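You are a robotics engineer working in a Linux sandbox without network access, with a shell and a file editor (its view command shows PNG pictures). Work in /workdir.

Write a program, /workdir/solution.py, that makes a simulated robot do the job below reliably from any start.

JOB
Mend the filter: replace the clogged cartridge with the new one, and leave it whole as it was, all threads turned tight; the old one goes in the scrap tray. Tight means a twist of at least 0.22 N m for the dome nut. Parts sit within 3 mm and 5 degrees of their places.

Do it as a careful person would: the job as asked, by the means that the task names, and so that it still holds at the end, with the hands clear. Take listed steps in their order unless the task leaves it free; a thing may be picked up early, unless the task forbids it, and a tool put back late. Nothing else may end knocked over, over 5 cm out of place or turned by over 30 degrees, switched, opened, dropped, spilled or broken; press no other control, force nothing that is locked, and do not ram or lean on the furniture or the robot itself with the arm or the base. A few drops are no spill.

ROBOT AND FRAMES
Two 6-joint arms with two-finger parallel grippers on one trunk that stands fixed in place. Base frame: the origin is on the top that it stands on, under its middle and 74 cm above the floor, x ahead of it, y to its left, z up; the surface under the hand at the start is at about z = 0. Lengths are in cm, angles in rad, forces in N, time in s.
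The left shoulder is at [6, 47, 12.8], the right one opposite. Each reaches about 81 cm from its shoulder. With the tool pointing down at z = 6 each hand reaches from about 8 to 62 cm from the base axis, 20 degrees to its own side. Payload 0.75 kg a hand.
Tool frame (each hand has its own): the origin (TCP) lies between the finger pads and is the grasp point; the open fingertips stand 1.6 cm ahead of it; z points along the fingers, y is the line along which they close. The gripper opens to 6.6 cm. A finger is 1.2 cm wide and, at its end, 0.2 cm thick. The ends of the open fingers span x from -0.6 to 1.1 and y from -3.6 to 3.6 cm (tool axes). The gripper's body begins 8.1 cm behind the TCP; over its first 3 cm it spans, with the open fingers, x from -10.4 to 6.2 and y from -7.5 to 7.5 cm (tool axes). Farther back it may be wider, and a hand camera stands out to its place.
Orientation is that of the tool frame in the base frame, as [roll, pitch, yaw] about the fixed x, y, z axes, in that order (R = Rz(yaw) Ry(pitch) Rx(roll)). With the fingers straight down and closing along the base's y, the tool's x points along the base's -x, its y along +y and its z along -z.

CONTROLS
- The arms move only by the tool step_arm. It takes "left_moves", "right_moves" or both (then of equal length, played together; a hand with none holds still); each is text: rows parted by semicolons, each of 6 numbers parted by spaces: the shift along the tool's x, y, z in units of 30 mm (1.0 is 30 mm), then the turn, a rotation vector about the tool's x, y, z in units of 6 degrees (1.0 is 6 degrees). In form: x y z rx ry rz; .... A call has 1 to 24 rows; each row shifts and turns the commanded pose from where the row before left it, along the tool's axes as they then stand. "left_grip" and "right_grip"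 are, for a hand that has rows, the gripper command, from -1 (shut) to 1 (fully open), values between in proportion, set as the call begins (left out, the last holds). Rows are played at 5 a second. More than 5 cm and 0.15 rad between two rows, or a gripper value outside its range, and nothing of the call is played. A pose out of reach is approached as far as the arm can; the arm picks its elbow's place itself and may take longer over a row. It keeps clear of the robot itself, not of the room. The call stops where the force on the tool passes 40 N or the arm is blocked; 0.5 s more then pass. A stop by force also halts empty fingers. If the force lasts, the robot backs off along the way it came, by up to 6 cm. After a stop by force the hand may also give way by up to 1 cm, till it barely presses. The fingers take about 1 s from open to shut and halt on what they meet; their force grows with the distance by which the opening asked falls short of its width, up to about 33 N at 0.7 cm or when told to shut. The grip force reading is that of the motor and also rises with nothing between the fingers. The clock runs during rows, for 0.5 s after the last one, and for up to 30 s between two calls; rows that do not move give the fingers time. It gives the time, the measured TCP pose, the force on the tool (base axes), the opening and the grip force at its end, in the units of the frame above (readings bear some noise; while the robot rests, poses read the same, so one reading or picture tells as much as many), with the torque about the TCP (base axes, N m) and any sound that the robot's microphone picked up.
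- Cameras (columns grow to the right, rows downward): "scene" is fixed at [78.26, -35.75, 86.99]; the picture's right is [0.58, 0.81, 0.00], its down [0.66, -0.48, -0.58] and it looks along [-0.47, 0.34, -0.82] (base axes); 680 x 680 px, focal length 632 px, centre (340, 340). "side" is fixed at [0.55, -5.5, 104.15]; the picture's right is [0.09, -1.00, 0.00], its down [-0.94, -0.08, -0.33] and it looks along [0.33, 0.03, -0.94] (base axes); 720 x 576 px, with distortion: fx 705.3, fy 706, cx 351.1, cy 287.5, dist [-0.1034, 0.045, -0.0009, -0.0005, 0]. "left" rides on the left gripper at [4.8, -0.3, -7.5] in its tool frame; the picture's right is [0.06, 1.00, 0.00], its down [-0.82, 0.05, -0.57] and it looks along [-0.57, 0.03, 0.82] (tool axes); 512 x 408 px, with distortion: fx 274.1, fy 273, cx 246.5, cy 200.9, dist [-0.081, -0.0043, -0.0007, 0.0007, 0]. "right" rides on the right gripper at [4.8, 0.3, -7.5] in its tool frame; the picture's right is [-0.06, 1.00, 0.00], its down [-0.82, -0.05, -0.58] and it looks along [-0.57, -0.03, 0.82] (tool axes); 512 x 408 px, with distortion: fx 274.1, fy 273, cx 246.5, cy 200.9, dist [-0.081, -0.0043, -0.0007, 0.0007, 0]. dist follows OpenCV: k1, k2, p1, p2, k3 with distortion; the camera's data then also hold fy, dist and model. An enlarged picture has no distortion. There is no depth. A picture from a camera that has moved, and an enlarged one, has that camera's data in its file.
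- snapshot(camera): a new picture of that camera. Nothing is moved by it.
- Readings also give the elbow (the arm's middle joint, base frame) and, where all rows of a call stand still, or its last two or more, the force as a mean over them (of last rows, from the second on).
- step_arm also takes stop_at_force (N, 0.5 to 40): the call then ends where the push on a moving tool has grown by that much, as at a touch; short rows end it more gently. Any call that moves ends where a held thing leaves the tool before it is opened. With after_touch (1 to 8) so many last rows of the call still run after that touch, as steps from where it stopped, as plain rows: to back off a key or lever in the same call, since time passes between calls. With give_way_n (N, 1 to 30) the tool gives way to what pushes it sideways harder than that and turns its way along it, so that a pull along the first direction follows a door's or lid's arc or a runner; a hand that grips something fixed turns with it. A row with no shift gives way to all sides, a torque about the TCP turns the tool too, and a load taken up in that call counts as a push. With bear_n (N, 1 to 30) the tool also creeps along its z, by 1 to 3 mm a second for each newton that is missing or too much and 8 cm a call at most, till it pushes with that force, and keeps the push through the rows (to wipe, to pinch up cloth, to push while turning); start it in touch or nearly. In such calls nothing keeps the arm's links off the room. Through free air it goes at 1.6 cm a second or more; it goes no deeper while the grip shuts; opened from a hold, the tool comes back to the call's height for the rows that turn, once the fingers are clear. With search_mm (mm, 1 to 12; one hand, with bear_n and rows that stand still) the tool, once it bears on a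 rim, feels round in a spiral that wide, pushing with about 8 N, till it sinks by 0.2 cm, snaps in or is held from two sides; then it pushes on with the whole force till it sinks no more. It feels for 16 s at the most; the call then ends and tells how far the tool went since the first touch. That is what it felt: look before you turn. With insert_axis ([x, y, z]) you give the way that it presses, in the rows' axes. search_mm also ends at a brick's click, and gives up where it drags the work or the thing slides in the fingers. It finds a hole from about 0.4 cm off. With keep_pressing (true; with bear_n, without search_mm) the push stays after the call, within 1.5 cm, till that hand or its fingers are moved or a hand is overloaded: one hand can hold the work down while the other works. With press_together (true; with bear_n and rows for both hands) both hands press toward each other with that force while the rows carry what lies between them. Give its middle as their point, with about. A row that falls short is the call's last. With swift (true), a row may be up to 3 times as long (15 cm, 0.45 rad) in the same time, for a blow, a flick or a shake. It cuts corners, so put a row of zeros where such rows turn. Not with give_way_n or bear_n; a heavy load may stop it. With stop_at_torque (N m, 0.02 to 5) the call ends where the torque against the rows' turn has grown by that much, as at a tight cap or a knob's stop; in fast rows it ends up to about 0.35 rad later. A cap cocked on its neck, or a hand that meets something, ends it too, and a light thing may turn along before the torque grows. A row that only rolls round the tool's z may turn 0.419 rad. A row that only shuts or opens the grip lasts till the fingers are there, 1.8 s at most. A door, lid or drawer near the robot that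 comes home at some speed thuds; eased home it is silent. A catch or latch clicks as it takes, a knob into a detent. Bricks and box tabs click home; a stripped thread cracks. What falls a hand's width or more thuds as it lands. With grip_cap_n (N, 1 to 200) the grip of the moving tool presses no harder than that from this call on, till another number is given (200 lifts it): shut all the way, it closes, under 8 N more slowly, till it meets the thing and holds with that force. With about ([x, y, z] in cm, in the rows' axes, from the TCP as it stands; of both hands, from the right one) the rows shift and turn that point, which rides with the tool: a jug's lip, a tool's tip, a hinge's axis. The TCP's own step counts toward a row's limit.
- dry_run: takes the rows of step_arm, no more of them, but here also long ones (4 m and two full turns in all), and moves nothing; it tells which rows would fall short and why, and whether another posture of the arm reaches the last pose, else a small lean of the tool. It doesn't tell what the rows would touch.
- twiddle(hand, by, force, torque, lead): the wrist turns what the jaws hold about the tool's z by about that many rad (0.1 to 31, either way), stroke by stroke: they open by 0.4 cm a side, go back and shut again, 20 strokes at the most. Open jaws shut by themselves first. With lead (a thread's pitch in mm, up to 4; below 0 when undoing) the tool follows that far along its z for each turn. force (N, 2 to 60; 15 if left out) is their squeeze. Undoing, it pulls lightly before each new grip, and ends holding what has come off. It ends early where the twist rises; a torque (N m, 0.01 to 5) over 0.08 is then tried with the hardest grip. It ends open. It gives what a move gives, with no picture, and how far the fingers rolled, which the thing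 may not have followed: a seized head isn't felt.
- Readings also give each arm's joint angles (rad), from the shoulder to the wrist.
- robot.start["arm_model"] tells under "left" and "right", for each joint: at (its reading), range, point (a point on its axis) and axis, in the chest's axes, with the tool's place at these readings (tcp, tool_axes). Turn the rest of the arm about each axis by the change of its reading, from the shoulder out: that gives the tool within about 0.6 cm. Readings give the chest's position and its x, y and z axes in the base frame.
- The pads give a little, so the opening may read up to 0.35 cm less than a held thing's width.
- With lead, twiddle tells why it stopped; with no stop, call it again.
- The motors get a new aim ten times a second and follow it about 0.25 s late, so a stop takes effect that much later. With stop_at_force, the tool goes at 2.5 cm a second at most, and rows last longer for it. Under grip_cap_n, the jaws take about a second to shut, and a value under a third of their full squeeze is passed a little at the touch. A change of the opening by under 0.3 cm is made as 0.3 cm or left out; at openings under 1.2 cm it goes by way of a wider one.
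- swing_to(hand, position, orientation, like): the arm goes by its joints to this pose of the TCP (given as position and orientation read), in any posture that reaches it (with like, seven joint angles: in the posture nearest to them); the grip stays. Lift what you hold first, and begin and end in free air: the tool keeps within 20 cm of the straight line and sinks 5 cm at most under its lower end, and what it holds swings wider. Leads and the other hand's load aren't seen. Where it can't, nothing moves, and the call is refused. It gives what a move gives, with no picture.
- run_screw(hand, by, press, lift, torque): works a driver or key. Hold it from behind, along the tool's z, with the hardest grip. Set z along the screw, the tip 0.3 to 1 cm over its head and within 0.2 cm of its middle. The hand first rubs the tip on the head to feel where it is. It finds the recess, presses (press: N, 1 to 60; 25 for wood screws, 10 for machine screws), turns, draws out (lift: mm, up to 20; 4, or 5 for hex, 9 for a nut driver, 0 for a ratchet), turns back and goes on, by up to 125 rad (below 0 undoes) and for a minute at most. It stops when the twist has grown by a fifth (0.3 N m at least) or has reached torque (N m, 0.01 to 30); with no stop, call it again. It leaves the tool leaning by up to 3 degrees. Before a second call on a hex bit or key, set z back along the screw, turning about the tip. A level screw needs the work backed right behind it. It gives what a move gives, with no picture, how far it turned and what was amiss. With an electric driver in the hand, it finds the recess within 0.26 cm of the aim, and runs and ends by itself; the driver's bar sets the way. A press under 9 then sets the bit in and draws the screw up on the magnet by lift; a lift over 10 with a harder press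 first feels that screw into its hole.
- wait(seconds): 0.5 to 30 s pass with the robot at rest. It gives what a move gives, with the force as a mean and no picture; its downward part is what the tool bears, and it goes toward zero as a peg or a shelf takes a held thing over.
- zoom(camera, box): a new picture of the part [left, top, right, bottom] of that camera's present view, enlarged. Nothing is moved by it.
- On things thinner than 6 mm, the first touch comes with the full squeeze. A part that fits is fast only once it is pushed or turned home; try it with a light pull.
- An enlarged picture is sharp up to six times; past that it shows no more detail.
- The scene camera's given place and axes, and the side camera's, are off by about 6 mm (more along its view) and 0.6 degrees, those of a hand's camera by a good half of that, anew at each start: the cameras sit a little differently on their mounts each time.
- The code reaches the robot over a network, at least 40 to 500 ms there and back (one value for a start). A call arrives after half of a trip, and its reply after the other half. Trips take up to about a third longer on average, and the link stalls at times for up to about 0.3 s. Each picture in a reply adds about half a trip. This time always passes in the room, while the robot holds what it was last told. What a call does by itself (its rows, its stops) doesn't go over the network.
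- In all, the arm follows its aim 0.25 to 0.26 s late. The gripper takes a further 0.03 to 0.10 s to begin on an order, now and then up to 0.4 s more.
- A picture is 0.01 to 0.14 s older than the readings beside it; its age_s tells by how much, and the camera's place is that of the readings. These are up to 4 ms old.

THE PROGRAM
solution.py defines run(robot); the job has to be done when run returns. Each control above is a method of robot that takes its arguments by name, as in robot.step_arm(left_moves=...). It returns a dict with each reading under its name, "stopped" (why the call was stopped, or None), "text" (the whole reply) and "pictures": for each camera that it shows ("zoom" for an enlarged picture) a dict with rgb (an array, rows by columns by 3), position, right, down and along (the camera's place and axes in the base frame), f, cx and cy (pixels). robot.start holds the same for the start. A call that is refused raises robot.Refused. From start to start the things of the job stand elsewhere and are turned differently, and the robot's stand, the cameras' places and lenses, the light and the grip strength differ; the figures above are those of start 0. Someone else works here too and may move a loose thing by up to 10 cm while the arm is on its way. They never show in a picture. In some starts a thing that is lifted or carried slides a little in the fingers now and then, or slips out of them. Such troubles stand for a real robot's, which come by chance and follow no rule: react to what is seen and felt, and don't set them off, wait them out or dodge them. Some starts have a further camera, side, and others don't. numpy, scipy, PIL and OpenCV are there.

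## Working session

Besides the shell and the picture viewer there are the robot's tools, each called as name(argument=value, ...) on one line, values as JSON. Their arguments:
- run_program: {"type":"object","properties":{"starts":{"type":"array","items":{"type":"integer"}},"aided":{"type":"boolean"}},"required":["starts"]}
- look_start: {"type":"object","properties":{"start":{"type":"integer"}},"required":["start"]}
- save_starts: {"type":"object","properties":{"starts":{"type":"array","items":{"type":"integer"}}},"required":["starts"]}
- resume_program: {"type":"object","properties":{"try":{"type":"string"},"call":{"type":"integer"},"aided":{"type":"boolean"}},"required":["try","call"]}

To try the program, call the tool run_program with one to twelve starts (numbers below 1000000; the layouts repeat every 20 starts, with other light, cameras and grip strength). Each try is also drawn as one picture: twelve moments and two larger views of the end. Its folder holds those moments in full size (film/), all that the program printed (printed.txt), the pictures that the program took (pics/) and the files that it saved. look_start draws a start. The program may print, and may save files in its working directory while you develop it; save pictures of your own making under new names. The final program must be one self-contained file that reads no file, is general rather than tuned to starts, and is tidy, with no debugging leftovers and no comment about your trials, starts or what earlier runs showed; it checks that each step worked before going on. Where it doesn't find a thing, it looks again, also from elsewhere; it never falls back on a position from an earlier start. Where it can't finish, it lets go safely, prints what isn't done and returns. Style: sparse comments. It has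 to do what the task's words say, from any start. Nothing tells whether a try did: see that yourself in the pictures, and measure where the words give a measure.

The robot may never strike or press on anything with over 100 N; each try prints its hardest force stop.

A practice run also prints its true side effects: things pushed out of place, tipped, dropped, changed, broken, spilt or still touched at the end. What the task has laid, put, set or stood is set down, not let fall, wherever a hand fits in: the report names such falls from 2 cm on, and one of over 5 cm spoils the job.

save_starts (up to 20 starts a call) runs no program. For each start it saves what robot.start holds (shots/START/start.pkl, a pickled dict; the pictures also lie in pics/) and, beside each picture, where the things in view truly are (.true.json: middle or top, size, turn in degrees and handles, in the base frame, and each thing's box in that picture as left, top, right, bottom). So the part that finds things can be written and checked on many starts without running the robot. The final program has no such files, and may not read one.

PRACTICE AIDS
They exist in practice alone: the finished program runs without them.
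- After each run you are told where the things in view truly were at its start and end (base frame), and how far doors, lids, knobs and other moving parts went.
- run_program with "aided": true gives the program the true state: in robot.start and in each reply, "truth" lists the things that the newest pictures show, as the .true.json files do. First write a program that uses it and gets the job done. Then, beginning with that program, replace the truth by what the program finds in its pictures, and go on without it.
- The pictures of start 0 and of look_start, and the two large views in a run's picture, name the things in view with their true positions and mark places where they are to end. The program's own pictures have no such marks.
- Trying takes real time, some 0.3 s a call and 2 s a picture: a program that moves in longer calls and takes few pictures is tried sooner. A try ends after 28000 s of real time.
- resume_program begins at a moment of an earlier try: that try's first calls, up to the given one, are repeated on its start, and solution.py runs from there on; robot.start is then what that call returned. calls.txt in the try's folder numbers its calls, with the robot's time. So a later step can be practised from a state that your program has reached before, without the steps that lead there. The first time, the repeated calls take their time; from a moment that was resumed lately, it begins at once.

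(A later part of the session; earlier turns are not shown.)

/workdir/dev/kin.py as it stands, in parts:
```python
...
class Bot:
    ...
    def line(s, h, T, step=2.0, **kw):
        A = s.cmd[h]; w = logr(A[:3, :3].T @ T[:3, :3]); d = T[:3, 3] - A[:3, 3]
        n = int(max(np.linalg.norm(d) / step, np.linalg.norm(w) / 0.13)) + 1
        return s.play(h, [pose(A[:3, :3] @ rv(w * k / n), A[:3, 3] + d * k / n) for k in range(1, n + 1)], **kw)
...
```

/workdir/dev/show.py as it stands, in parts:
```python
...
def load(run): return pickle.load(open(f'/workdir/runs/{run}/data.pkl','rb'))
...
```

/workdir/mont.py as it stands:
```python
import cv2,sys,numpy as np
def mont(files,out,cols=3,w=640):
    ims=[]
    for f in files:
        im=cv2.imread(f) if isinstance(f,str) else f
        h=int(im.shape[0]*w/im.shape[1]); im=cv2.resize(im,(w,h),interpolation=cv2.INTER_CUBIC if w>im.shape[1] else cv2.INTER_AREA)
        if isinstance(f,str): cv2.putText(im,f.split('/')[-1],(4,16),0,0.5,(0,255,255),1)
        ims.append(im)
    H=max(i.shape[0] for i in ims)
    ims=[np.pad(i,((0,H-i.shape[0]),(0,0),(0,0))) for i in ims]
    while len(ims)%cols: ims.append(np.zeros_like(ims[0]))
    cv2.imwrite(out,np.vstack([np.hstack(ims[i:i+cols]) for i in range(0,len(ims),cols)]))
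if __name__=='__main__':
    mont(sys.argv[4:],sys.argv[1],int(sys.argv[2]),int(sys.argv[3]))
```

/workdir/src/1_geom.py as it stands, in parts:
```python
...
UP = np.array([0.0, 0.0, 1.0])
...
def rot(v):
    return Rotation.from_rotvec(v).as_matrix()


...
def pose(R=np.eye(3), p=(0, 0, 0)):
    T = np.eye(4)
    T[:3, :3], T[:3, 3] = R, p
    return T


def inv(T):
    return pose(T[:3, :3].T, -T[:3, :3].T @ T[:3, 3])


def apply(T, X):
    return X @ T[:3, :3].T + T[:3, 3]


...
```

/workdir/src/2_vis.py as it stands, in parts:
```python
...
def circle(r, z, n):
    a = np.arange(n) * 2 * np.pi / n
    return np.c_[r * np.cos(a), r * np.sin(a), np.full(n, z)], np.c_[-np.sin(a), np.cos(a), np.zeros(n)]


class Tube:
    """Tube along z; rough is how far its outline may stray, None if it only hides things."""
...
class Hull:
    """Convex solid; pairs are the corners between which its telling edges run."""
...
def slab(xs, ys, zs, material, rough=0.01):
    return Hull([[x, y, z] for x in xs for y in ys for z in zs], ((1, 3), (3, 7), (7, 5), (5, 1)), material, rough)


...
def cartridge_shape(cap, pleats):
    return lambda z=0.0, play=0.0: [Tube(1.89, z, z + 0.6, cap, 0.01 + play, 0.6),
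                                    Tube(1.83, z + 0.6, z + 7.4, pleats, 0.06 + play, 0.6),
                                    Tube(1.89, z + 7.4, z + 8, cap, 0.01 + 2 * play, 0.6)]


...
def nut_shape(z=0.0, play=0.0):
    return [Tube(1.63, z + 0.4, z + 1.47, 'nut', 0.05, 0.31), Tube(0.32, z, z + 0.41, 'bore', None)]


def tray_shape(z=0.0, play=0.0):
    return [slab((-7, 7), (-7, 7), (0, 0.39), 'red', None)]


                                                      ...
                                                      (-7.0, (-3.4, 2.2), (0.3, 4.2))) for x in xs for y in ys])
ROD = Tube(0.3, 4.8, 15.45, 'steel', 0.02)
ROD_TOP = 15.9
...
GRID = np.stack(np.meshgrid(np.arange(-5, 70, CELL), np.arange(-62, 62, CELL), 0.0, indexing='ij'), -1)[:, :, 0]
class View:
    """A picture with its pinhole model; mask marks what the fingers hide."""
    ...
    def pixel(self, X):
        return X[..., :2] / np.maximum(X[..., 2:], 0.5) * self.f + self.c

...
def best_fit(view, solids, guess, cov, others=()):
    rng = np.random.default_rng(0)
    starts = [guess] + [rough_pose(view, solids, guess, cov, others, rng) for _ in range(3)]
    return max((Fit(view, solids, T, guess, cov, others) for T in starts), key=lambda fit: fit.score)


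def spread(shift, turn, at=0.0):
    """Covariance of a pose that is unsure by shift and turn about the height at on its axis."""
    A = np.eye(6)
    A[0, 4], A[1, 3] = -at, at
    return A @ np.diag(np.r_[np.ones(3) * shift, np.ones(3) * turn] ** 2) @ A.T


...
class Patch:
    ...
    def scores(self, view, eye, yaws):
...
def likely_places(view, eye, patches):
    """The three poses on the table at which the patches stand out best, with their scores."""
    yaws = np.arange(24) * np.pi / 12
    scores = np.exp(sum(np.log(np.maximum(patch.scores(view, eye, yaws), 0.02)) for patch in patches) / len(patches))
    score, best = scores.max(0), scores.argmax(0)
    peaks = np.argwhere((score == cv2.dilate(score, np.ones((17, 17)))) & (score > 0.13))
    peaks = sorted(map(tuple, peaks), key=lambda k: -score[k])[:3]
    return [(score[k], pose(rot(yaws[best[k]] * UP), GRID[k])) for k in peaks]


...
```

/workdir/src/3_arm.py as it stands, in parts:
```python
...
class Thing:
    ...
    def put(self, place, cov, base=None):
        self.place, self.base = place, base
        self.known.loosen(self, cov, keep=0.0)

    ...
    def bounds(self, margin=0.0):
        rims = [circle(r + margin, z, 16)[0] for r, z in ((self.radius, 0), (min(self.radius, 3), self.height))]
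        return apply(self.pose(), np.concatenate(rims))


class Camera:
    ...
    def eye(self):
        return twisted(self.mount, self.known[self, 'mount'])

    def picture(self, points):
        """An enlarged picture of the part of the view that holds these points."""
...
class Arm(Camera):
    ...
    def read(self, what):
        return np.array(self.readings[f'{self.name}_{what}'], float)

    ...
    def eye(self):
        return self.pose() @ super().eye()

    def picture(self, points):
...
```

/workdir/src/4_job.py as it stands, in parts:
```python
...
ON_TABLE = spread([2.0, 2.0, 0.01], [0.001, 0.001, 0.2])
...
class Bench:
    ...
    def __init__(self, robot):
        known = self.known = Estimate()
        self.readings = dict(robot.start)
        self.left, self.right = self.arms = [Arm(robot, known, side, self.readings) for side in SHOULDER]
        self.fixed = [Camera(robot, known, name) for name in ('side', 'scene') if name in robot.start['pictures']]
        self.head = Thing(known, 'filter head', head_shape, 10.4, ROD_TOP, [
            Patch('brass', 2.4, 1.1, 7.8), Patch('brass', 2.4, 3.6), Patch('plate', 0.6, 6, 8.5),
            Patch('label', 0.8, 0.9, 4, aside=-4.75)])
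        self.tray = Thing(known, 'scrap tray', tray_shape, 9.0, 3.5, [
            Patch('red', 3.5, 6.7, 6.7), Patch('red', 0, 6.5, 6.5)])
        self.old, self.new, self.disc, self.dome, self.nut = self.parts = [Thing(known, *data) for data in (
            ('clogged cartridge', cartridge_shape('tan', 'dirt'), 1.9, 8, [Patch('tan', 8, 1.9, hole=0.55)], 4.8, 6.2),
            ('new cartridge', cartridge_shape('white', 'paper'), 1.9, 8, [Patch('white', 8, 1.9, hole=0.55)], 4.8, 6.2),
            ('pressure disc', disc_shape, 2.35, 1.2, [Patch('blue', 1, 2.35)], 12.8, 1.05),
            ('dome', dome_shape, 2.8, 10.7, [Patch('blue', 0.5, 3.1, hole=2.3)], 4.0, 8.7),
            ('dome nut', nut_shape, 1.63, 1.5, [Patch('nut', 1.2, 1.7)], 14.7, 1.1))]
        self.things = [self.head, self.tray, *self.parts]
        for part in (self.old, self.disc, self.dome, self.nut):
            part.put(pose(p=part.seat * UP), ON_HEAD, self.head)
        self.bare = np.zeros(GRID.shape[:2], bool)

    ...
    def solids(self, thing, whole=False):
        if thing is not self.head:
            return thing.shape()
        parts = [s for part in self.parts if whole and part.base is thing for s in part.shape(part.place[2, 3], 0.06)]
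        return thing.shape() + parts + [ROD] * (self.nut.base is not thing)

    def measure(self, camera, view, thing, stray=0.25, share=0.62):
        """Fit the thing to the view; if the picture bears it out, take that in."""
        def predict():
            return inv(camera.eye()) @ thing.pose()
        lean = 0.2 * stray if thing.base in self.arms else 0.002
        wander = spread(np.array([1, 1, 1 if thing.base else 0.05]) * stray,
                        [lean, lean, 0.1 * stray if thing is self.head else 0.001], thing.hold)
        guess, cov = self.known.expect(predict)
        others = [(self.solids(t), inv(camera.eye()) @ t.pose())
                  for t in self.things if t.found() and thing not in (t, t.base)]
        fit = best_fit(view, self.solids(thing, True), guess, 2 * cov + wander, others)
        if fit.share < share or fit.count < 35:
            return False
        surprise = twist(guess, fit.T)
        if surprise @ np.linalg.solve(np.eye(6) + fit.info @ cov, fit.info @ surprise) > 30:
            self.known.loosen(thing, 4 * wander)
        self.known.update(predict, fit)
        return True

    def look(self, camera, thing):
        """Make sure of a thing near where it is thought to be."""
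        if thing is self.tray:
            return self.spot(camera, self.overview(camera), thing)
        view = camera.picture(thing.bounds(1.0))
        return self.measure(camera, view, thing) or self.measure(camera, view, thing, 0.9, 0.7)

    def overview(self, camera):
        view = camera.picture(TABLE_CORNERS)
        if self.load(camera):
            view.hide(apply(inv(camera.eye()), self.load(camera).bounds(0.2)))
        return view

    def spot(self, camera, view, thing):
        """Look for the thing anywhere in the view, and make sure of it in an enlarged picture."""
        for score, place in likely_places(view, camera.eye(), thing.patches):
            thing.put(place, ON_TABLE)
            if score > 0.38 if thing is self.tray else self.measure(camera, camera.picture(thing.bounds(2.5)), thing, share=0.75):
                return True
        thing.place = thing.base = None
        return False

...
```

View /workdir/runs/017_start16/film.png

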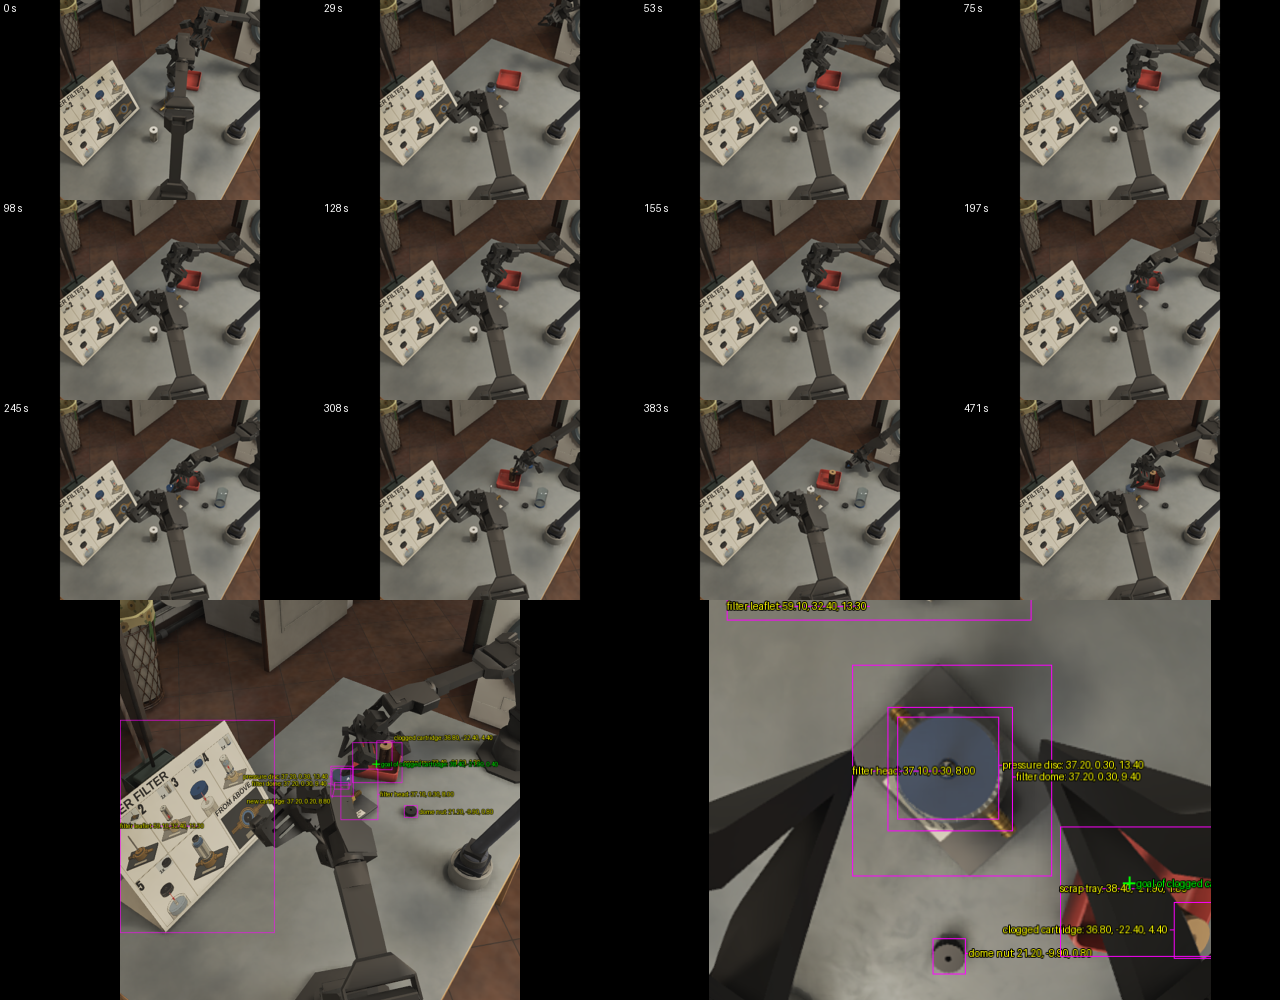

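```bash
cd /workdir; python3 - <<'E'
import json,glob,numpy as np,collections
sz=collections.defaultdict(set)
for s in range(20):
    for f in glob.glob(f'shots/{s}/pics/*.true.json'):
        t=json.load(open(f))
        t=t if isinstance(t,list) else t.get('things',t)
        for x in t: sz[x['name']].add(tuple(x['size']))
for k,v in sz.items(): print(k,v)
E
cat dev/show.py; cat dev/o3.py dev/o4.py; grep -n "clogged\|scrap" runs/014_start16/printed.txt | cut -c1-200
```

```text
filter head {(17.0, 12.0, 15.9)}
new cartridge {(3.8, 3.8, 8.0)}
pressure disc {(4.7, 4.7, 1.2)}
filter dome {(5.6, 5.6, 10.7)}
dome nut {(3.4, 3.4, 1.5)}
clogged cartridge {(3.8, 3.8, 8.0)}
scrap {(13.2, 12.2)}
scrap tray {(14.0, 13.0, 3.5)}
filter leaflet {(42.0, 19.3, 26.5)}
import sys, pickle, cv2, numpy as np
sys.path.insert(0,'/workdir')
from mont import mont
def load(run): return pickle.load(open(f'/workdir/runs/{run}/data.pkl','rb'))
def draw(d, key):
    if key[0]=='v':
        v=d['views'][int(key[1:])]; img=v['pic']['rgb'][:,:,::-1].copy(); txt=key+' '+v['cam']
    else:
        f=d['fits'][int(key[1:])]; v=d['views'][f['view']]; img=v['pic']['rgb'][:,:,::-1].copy()
        for u,g in zip(f['u'],f['good']): cv2.circle(img,(int(round(u[0]*8)),int(round(u[1]*8))),10,(0,255,0) if g else (0,0,255),-1,cv2.LINE_AA,3)
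        txt='%s v%d %s %.2f/%d'%(key,f['view'],f['name'],f['share'],f['count'])
    cs,_=cv2.findContours(v['mask'].copy(),cv2.RETR_LIST,cv2.CHAIN_APPROX_SIMPLE); cv2.drawContours(img,cs,-1,(255,0,255),1)
    cv2.putText(img,txt,(5,22),0,0.7,(0,255,255),2)
    return img
if __name__=='__main__':
    out=sys.argv[1]; cols=int(sys.argv[2]); w=int(sys.argv[3]); ims=[]
    for a in sys.argv[4:]:
        if 'start' in a: d=load(a)
        elif '-' in a:
            i,j=a[1:].split('-'); ims+=[draw(d,a[0]+str(k)) for k in range(int(i),int(j)+1)]
        else: ims.append(draw(d,a))
    mont(ims,'/workdir/my/'+out+'.png',cols,w)
import sys,glob,pickle,time
exec(open('/workdir/src/1_geom.py').read()); exec(open('/workdir/src/2_vis.py').read())
np.set_printoptions(precision=2,suppress=True,linewidth=200)
for r in ('013_start3','013_start17'):
    d=pickle.load(open(f'/workdir/runs/{r}/data.pkl','rb')); f=d['fits'][19]; v=d['views'][f['view']]; view=View(v['pic']); view.mask=v['mask']
    print(inv(f['T'])[:3,3], inv(f['guess'])[:3,3])
    for z,rs in ((10.7,np.arange(0.3,0.6,0.01)),(10.7,np.arange(2.1,2.9,0.02)),(0,np.arange(2.3,3.1,0.025))):
        U=np.array([view.pixel(apply(f['T'],circle(r,z,180)[0])) for r in rs]); ok=view.shows(U).all(0)
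        g=np.diff(sample(view.img,U).mean(2)[:,ok],axis=0)
        print(z,' '.join('%.2f:%.1f/%.1f'%(a,b,c) for a,b,c in zip((rs[1:]+rs[:-1])/2,np.median(g,1),np.median(abs(g),1)) if c>0.7))
import sys,glob,pickle,time
exec(open('/workdir/src/1_geom.py').read()); exec(open('/workdir/src/2_vis.py').read())
np.set_printoptions(precision=2,suppress=True,linewidth=200)
cases=[('018_start16',9+2*k,15.21-0.0907*k) for k in (0,2,4)]+[('014_start37',6,14.7),('014_start37',9,14.97),('013_start3',6,14.7),('013_start17',6,14.7)]
D={r:pickle.load(open(f'/workdir/runs/{r}/data.pkl','rb')) for r in {c[0] for c in cases}}
for r,z0,z1,h in ((1.63,0.4,1.47,0.31),(1.65,0.4,1.5,0.31),(1.66,0.4,1.5,0.315),(1.66,0.35,1.5,0.315),(1.68,0.4,1.5,0.32)):
    out=[]
    for run,i,z in cases:
        d=D[run]; f=d['fits'][i]; v=d['views'][f['view']]; view=View(v['pic']); view.mask=v['mask']
        H=f['state']['filter head'][1]; G=H@pose(p=z*UP)
        S=[Tube(r,z0,z1,'nut',0.05,h),Tube(0.32,0,0.41,'bore',None)]
        fit=best_fit(view,S,G,spread(0.3,0.001),[(head_shape()+disc_shape(12.8),H)])
        out.append(np.r_[twist(G,fit.T)[:3],fit.share])
    print(r,z0,z1,h,np.mean(out,0),np.array(out)[:,2])
60:  t299 v37 f31 right clogged cartridge ok 1.00/146 jump [ 0.07 -0.01  0.04] at [36.68  0.26 20.73] tilt 0.1 true [37.1, 0.1, 20.8] 0
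61:  t306 v38 f32 right clogged cartridge ok 1.00/146 jump [-0.    0.    0.01] at [ 36.45 -22.33   9.4 ] tilt 0.6 true [36.7, -22.4, 9.3] 0
63:  t316 v39 f33 right clogged cartridge ok 0.84/151 jump [-0.05 -0.06  0.06] at [ 36.6  -22.24   4.4 ] tilt 0.0 true [36.8, -22.4, 4.4] 0
```

```bash
cd /workdir; python3 dev/show.py a2 3 420 014_start16 v37 v38 v39 014_start37 v38 v39 v4; head -12 runs/014_start16/printed.txt | cut -c1-200; grep -h -A8 '"scrap"' shots/0/pics/*scene*.true.json | head -40
```

```text
  t21 v2 f1 left filter head ok 0.88/452 jump [ 0.27 -0.93 -0.03] at [35.87  0.14  7.95] tilt 0.0 true [37.1, 0.3, 8.0] 0
  t21 v3 f2 left new cartridge ok 0.98/231 jump [0.15 0.01 0.08] at [31.02 23.34  4.  ] tilt 0.0 true [31.7, 23.5, 4.0] 0
  t51 v10 f4 right filter head ok 0.95/367 jump [ 1.21  0.14 -0.13] at [36.73  0.41  7.95] tilt 0.1 true [37.1, 0.3, 8.0] 0
  settle right [36.73  0.42 23.7 ] calls 2 err [ 0.15 -0.14 -0.32] deg [-0.2 -0.8  0.2] F [ 0.  1. -5.]
  settle right [36.73  0.42 19.2 ] calls 1 err [ 0.04 -0.09  0.48] deg [-0.6  0.8 -0. ] F [1. 1. 5.]
  t56 v11 f5 right filter head ok 0.96/350 jump [ 0.01 -0.02  0.02] at [36.71  0.41  7.95] tilt 0.1 true [37.1, 0.3, 8.0] 0
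  settle right [36.71  0.41 19.2 ] calls 2 err [-0.07  0.08 -0.15] deg [ 0.1 -0.4 -0.2] F [-10. -17.  -8.]
  settle right [36.71  0.41 16.7 ] calls 5 err [ 0.06 -0.04 -0.06] deg [-0.  0. -0.] F [14. 23.  5.]
  t65 v12 f6 right filter head ok 0.92/327 jump [0.03 0.02 0.01] at [36.72  0.44  7.95] tilt 0.1 true [37.1, 0.3, 8.0] 0
  settle right [36.72  0.44 16.7 ] calls 5 err [ 0.06  0.02 -0.09] deg [-0.1  0.   0.1] F [6. 9. 4.]
  t80 v13 f7 right filter head ok 0.91/320 jump [ 0.02  0.03 -0.03] at [36.75  0.46  7.95] tilt 0.1 true [37.1, 0.3, 8.0] 0
  settle right [36.75  0.47 16.79] calls 6 err [-0.04  0.12  0.11] deg [-0.   0.3 -0.1] F [4. 5. 2.]
{"time_s": 0.0, "things": [{"name": "filter head", "centre": [36.6, -4.2, 8.0], "size": [17.0, 12.0, 15.9], "yaw": -110.0, "tilt": 0, "foot_top_z": [0.0, 15.9], "box": [297, 330, 418, 432]}, {"name": "new cartridge", "centre": [33.8, 13.0, 4.0], "size": [3.8, 3.8, 8.0], "yaw": -73.0, "tilt": 0, "foot_top_z": [0.0, 8.0], "box": [415, 289, 443, 336]}, {"name": "pressure disc", "centre": [36.6, -4.2, 13.4], "size": [4.7, 4.7, 1.2], "yaw": -110.0, "tilt": 0, "foot_top_z": [12.8, 14.0], "box": [341, 330, 373, 357]}, {"name": "filter dome", "centre": [36.6, -4.2, 9.4], "size": [5.6, 5.6, 10.7], "yaw": -110.0, "tilt": 0, "foot_top_z": [4.0, 14.7], "box": [337, 325, 376, 391]}, {"name": "dome nut", "centre": [36.6, -4.2, 15.4], "size": [3.4, 3.4, 1.5], "yaw": -110.0, "tilt": 0, "foot_top_z": [14.7, 16.2], "box": [345, 320, 369, 344]}, {"name": "clogged cartridge", "centre": [36.6, -4.2, 8.8], "size": [3.8, 3.8, 8.0], "yaw": -110.0, "tilt": 0, "foot_top_z": [4.8, 12.8], "box": [344, 352, 369, 383]}, {"name": "scrap", "top": [37.0, -33.3, 0.4], "size": [13.2, 12.2], "yaw": -116.0}, {"name": "scrap tray", "centre": [37.0, -33.3, 1.8], "size":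 [14.0, 13.0, 3.5], "yaw": -116.0, "tilt": 0, "foot_top_z": [0.0, 3.5], "box": [143, 434, 248, 539]}, {"name": "filter leaflet", "centre": [58.0, 17.3, 13.3], "size": [42.0, 19.3, 26.5], "yaw": -93.0, "tilt": 0, "foot_top_z": [0.0, 26.5], "box": [403, 289, 680, 537]}]}Traceback (most recent call last):
  File "/workdir/dev/show.py", line 21, in <module>
    else: ims.append(draw(d,a))
                     ~~~~^^^^^
  File "/workdir/dev/show.py", line 7, in draw
    v=d['views'][int(key[1:])]; img=v['pic']['rgb'][:,:,::-1].copy(); txt=key+' '+v['cam']
      ~~~~~~~~~~^^^^^^^^^^^^^^
IndexError: list index out of range
```

View /workdir/my/a2.png

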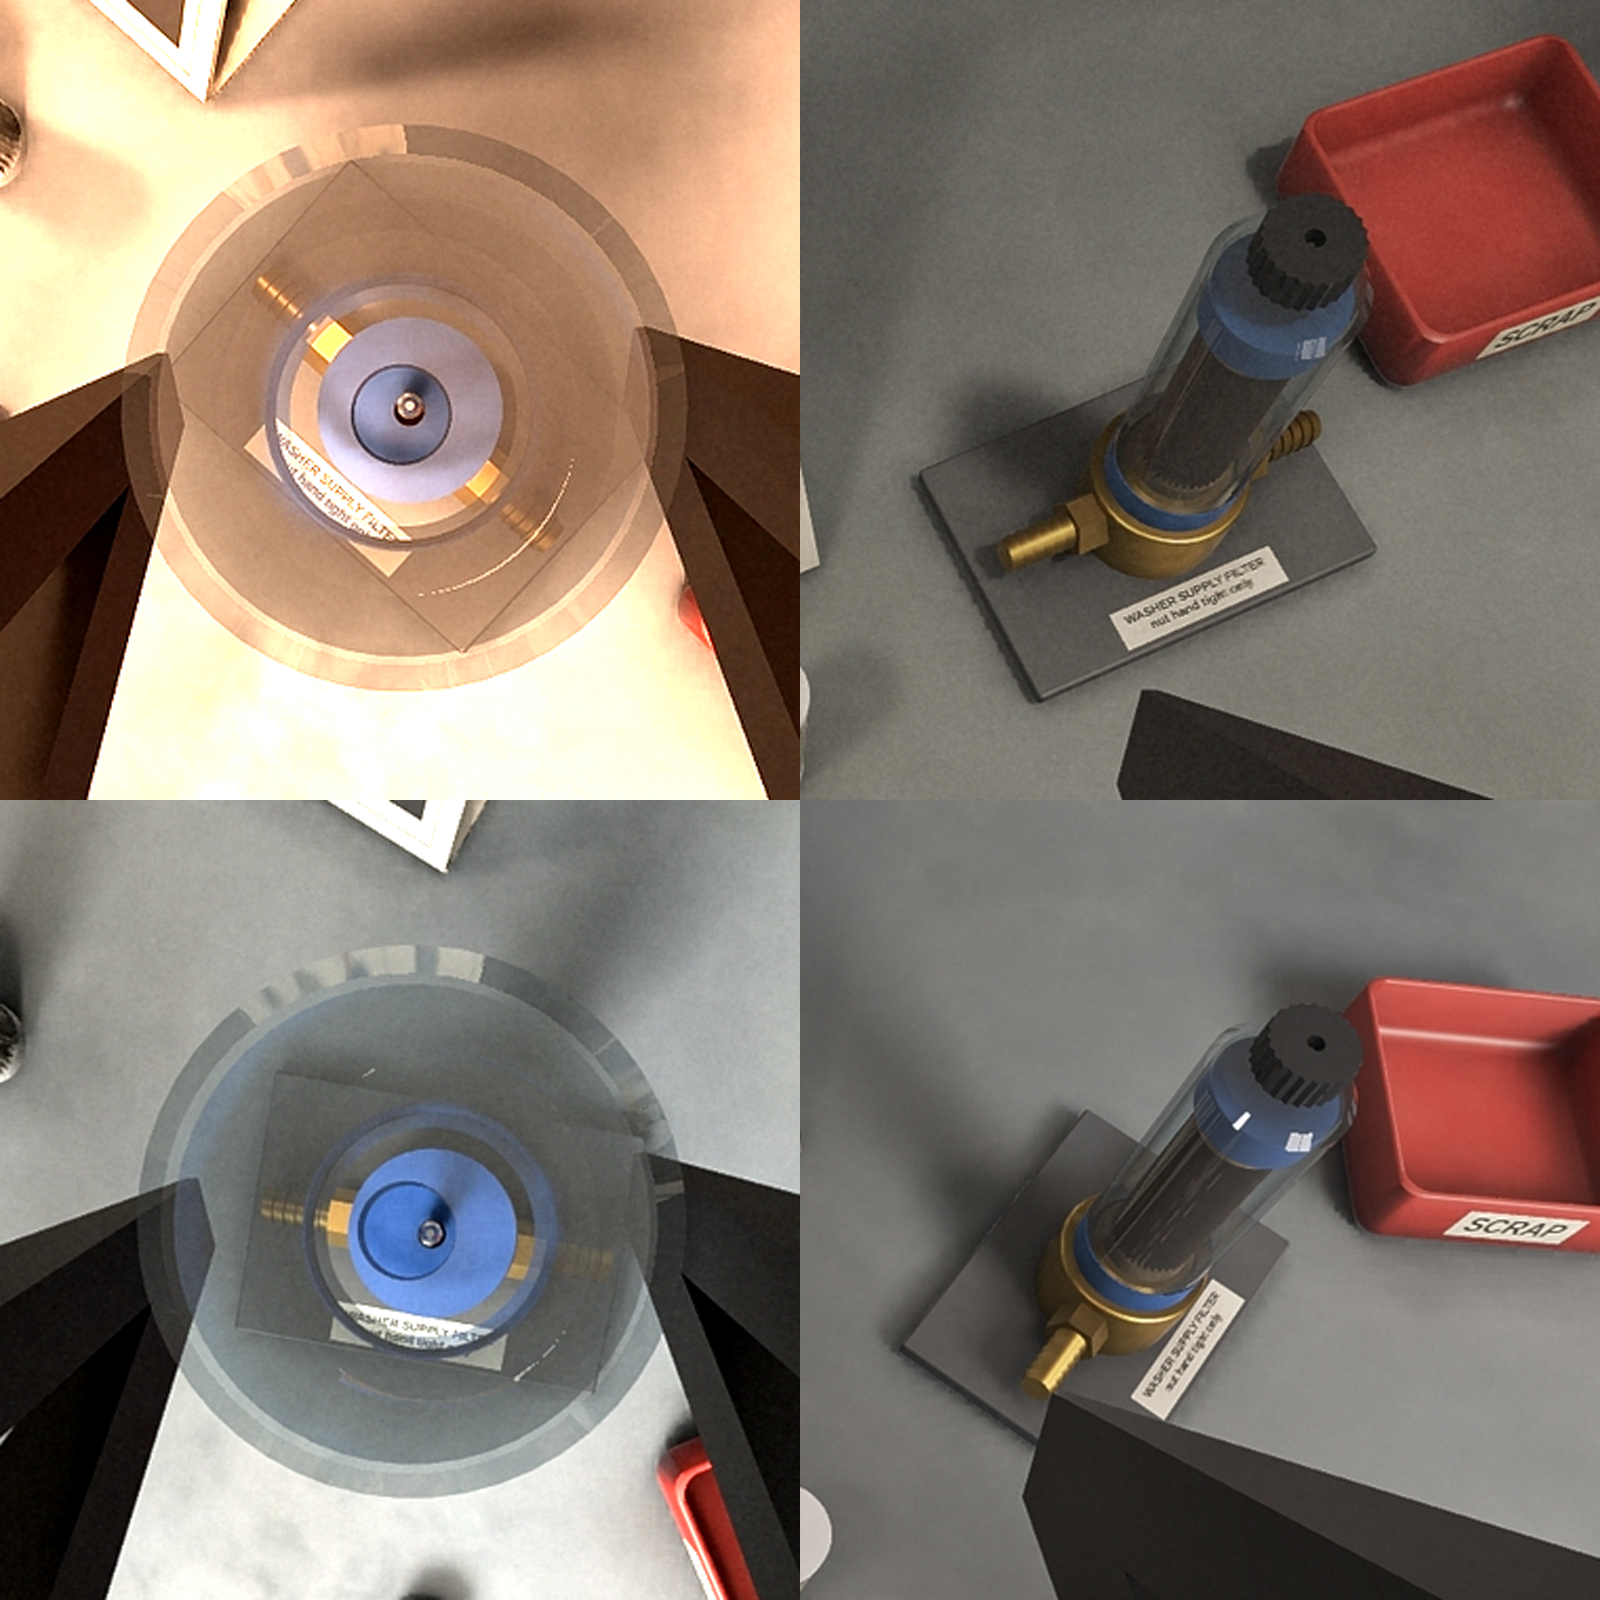

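```bash
cd /workdir; python3 dev/show.py b1 3 420 014_start16 v37 v38 v39 v4 v6 v7 && echo ok
```

```text
ok
```

View /workdir/my/b1.png

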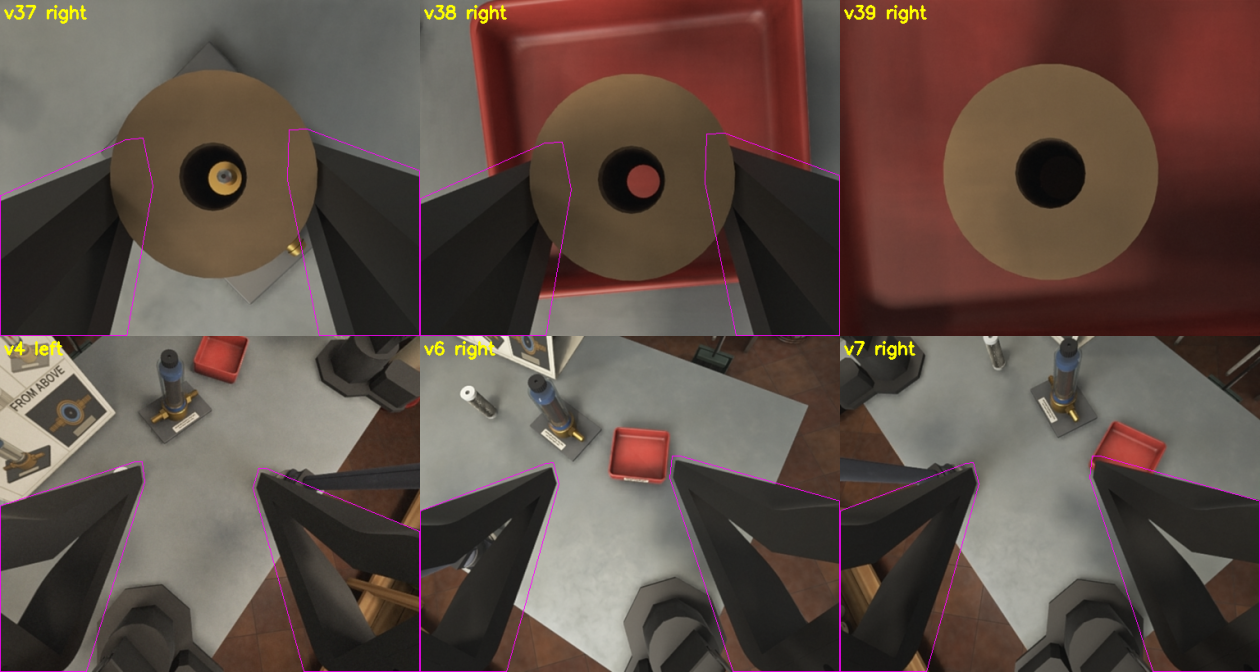

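```bash
cd /workdir; mkdir -p old; cp -r src old/src_a; python3 - <<'E'
import re
p='src/2_vis.py'; s=open(p).read()
s=s.replace("Tube(1.63, z + 0.4, z + 1.47, 'nut', 0.05, 0.31)","Tube(1.65, z + 0.4, z + 1.5, 'nut', 0.05, 0.31)")
s=s.replace("""    return [slab((-7, 7), (-7, 7), (0, 0.39), 'red', None)]
""","""    wall = np.array([[x, y, h] for x in (6.4, 6.75) for y in (-6.5, 6.5) for h in (0.2, 3.4)])
    walls = [Hull(wall @ rot(k * np.pi / 2 * UP), ((4, 6), (5, 7)), 'red', 0.25) for k in range(4)]
    return walls + [slab((-6.5, 6.5), (-6.5, 6.5), (0.2, 0.39), 'red', None)]
""")
s=s.replace("ROD = Tube(0.3, 4.8, 15.45, 'steel', 0.02)","ROD = [Tube(0.3, 4.8, 10, 'brass', None), Tube(0.3, 10, 15.45, 'steel', 0.02)]")
open(p,'w').write(s)
p='src/4_job.py'; s=open(p).read()
s=s.replace("('dome nut', nut_shape, 1.63,","('dome nut', nut_shape, 1.65,")
s=s.replace("parts + [ROD] * (self","parts + ROD * (self")
s=s.replace("0.1 * stray if thing is self.head else 0.001]","0.001 if thing in self.parts else 0.1 * stray]")
s=s.replace("""        if thing is self.tray:
            return self.spot(camera, self.overview(camera), thing)
""","")
s=s.replace("""        for score, place in likely_places(view, camera.eye(), thing.patches):
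            thing.put(place, ON_TABLE)
            if score > 0.38 if thing is self.tray else self.measure(camera, camera.picture(thing.bounds(2.5)), thing, share=0.75):
""","""        for place in likely_places(view, camera.eye(), thing.patches):
            thing.put(place, ON_TABLE)
            if self.measure(camera, camera.picture(thing.bounds(2.5)), thing, share=0.75):
""")
open(p,'w').write(s)
p='src/2_vis.py'; s=open(p).read()
s=s.replace("stand out best, with their scores.","stand out best.")
s=s.replace("return [(score[k], pose(rot(yaws[best[k]] * UP), GRID[k])) for k in peaks]","return [pose(rot(yaws[best[k]] * UP), GRID[k]) for k in peaks]")
open(p,'w').write(s)
E
cat > dev/o5.py <<'E'
import sys,glob,pickle,time
exec(open('/workdir/src/1_geom.py').read()); exec(open('/workdir/src/2_vis.py').read())
sys.path.insert(0,'/workdir'); from mont import mont
np.set_printoptions(precision=2,suppress=True,linewidth=200)
ims=[]
for run,vs in (('014_start16',(4,6,7,38)),('014_start37',range(10)),('013_start3',range(10)),('013_start17',range(10))):
    d=pickle.load(open(f'/workdir/runs/{run}/data.pkl','rb'))
    for i in vs:
        v=d['views'][i]; t=v['truth'].get('scrap tray')
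        if not t: continue
        view=View(v['pic']); view.mask=v['mask']; E=v['eye']
        P=pose(rot(np.radians(t['yaw']+8)*UP),np.r_[t['centre'][:2],0]+[1.2,-1,0])
        others=[]
        if i==38: others=[(cartridge_shape('tan','dirt')(),d['fits'][32]['T'])]
        f=best_fit(view,tray_shape(),inv(E)@P,spread([2,2,.3],[.02,.02,.2]),others)
        print(run,i,'%.2f'%f.share,f.count,(E@f.T)[:3,3]-np.r_[t['centre'][:2],0])
        img=v['pic']['rgb'][:,:,::-1].copy()
        if f.line:
            for u,g in zip(view.pixel(apply(f.T,f.line.X)),f.good): cv2.circle(img,(int(u[0]),int(u[1])),2,(0,255,0) if g else (0,0,255),-1)
        ims.append(img)
mont(ims[:12],'/workdir/my/b2.png',4,380)
E
python3 dev/o5.py
```

```text
014_start16 4 0.96 67 [-1.5  -1.09 -0.28]
014_start16 6 0.88 95 [ 0.58 -0.81  0.11]
014_start16 7 1.00 65 [ 0.56 -0.55  0.65]
014_start16 38 1.00 45 [0.16 0.22 0.4 ]
014_start37 0 0.00 0 [ 1.2 -1.  -0. ]
014_start37 1 0.42 45 [-0.69  7.   -0.19]
014_start37 2 0.56 45 [-0.65  6.91 -0.18]
014_start37 3 0.00 0 [ 1.2 -1.  -0. ]
014_start37 4 0.78 36 [ 4.18 -1.62  0.05]
014_start37 5 0.99 107 [-0.78  0.7  -0.32]
014_start37 6 1.00 96 [-1.36  0.3  -0.1 ]
014_start37 7 1.00 37 [-1.53 -0.75  0.13]
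014_start37 8 0.49 53 [ 0.05  0.33 -0.07]
014_start37 9 0.96 104 [-0.46 -3.94 -0.35]
013_start3 0 0.88 14 [ 0.27 -0.93 -0.01]
013_start3 1 0.88 95 [ 0.69 -3.05 -1.08]
013_start3 2 0.89 94 [ 0.57 -1.02 -0.46]
013_start3 3 0.00 0 [ 1.2 -1.   0. ]
013_start3 4 0.85 46 [ 2.72 -1.19  0.03]
013_start3 5 0.71 77 [-2.8   0.35 -0.01]
013_start3 6 0.75 81 [-1.58  0.52  0.21]
013_start3 7 0.68 56 [-3.4  0.2  0. ]
013_start3 8 0.98 106 [ 0.28  0.32 -0.19]
013_start3 9 0.76 82 [-0.93 -0.95 -0.26]
013_start17 0 0.00 0 [ 1.2 -1.   0. ]
013_start17 1 0.42 45 [-0.66  7.13 -0.19]
013_start17 2 0.61 49 [-1.86  7.71 -0.2 ]
013_start17 3 0.00 0 [ 1.2 -1.   0. ]
013_start17 4 0.83 45 [ 2.21 -0.38 -0.  ]
013_start17 5 1.00 108 [-1.69  0.47 -0.19]
013_start17 6 0.97 64 [-2.23  0.85  0.35]
013_start17 7 1.00 34 [-1.69 -0.76  0.07]
013_start17 8 0.55 59 [ 0.23 -0.42  0.07]
013_start17 9 0.97 105 [-0.82 -1.64 -0.49]
```

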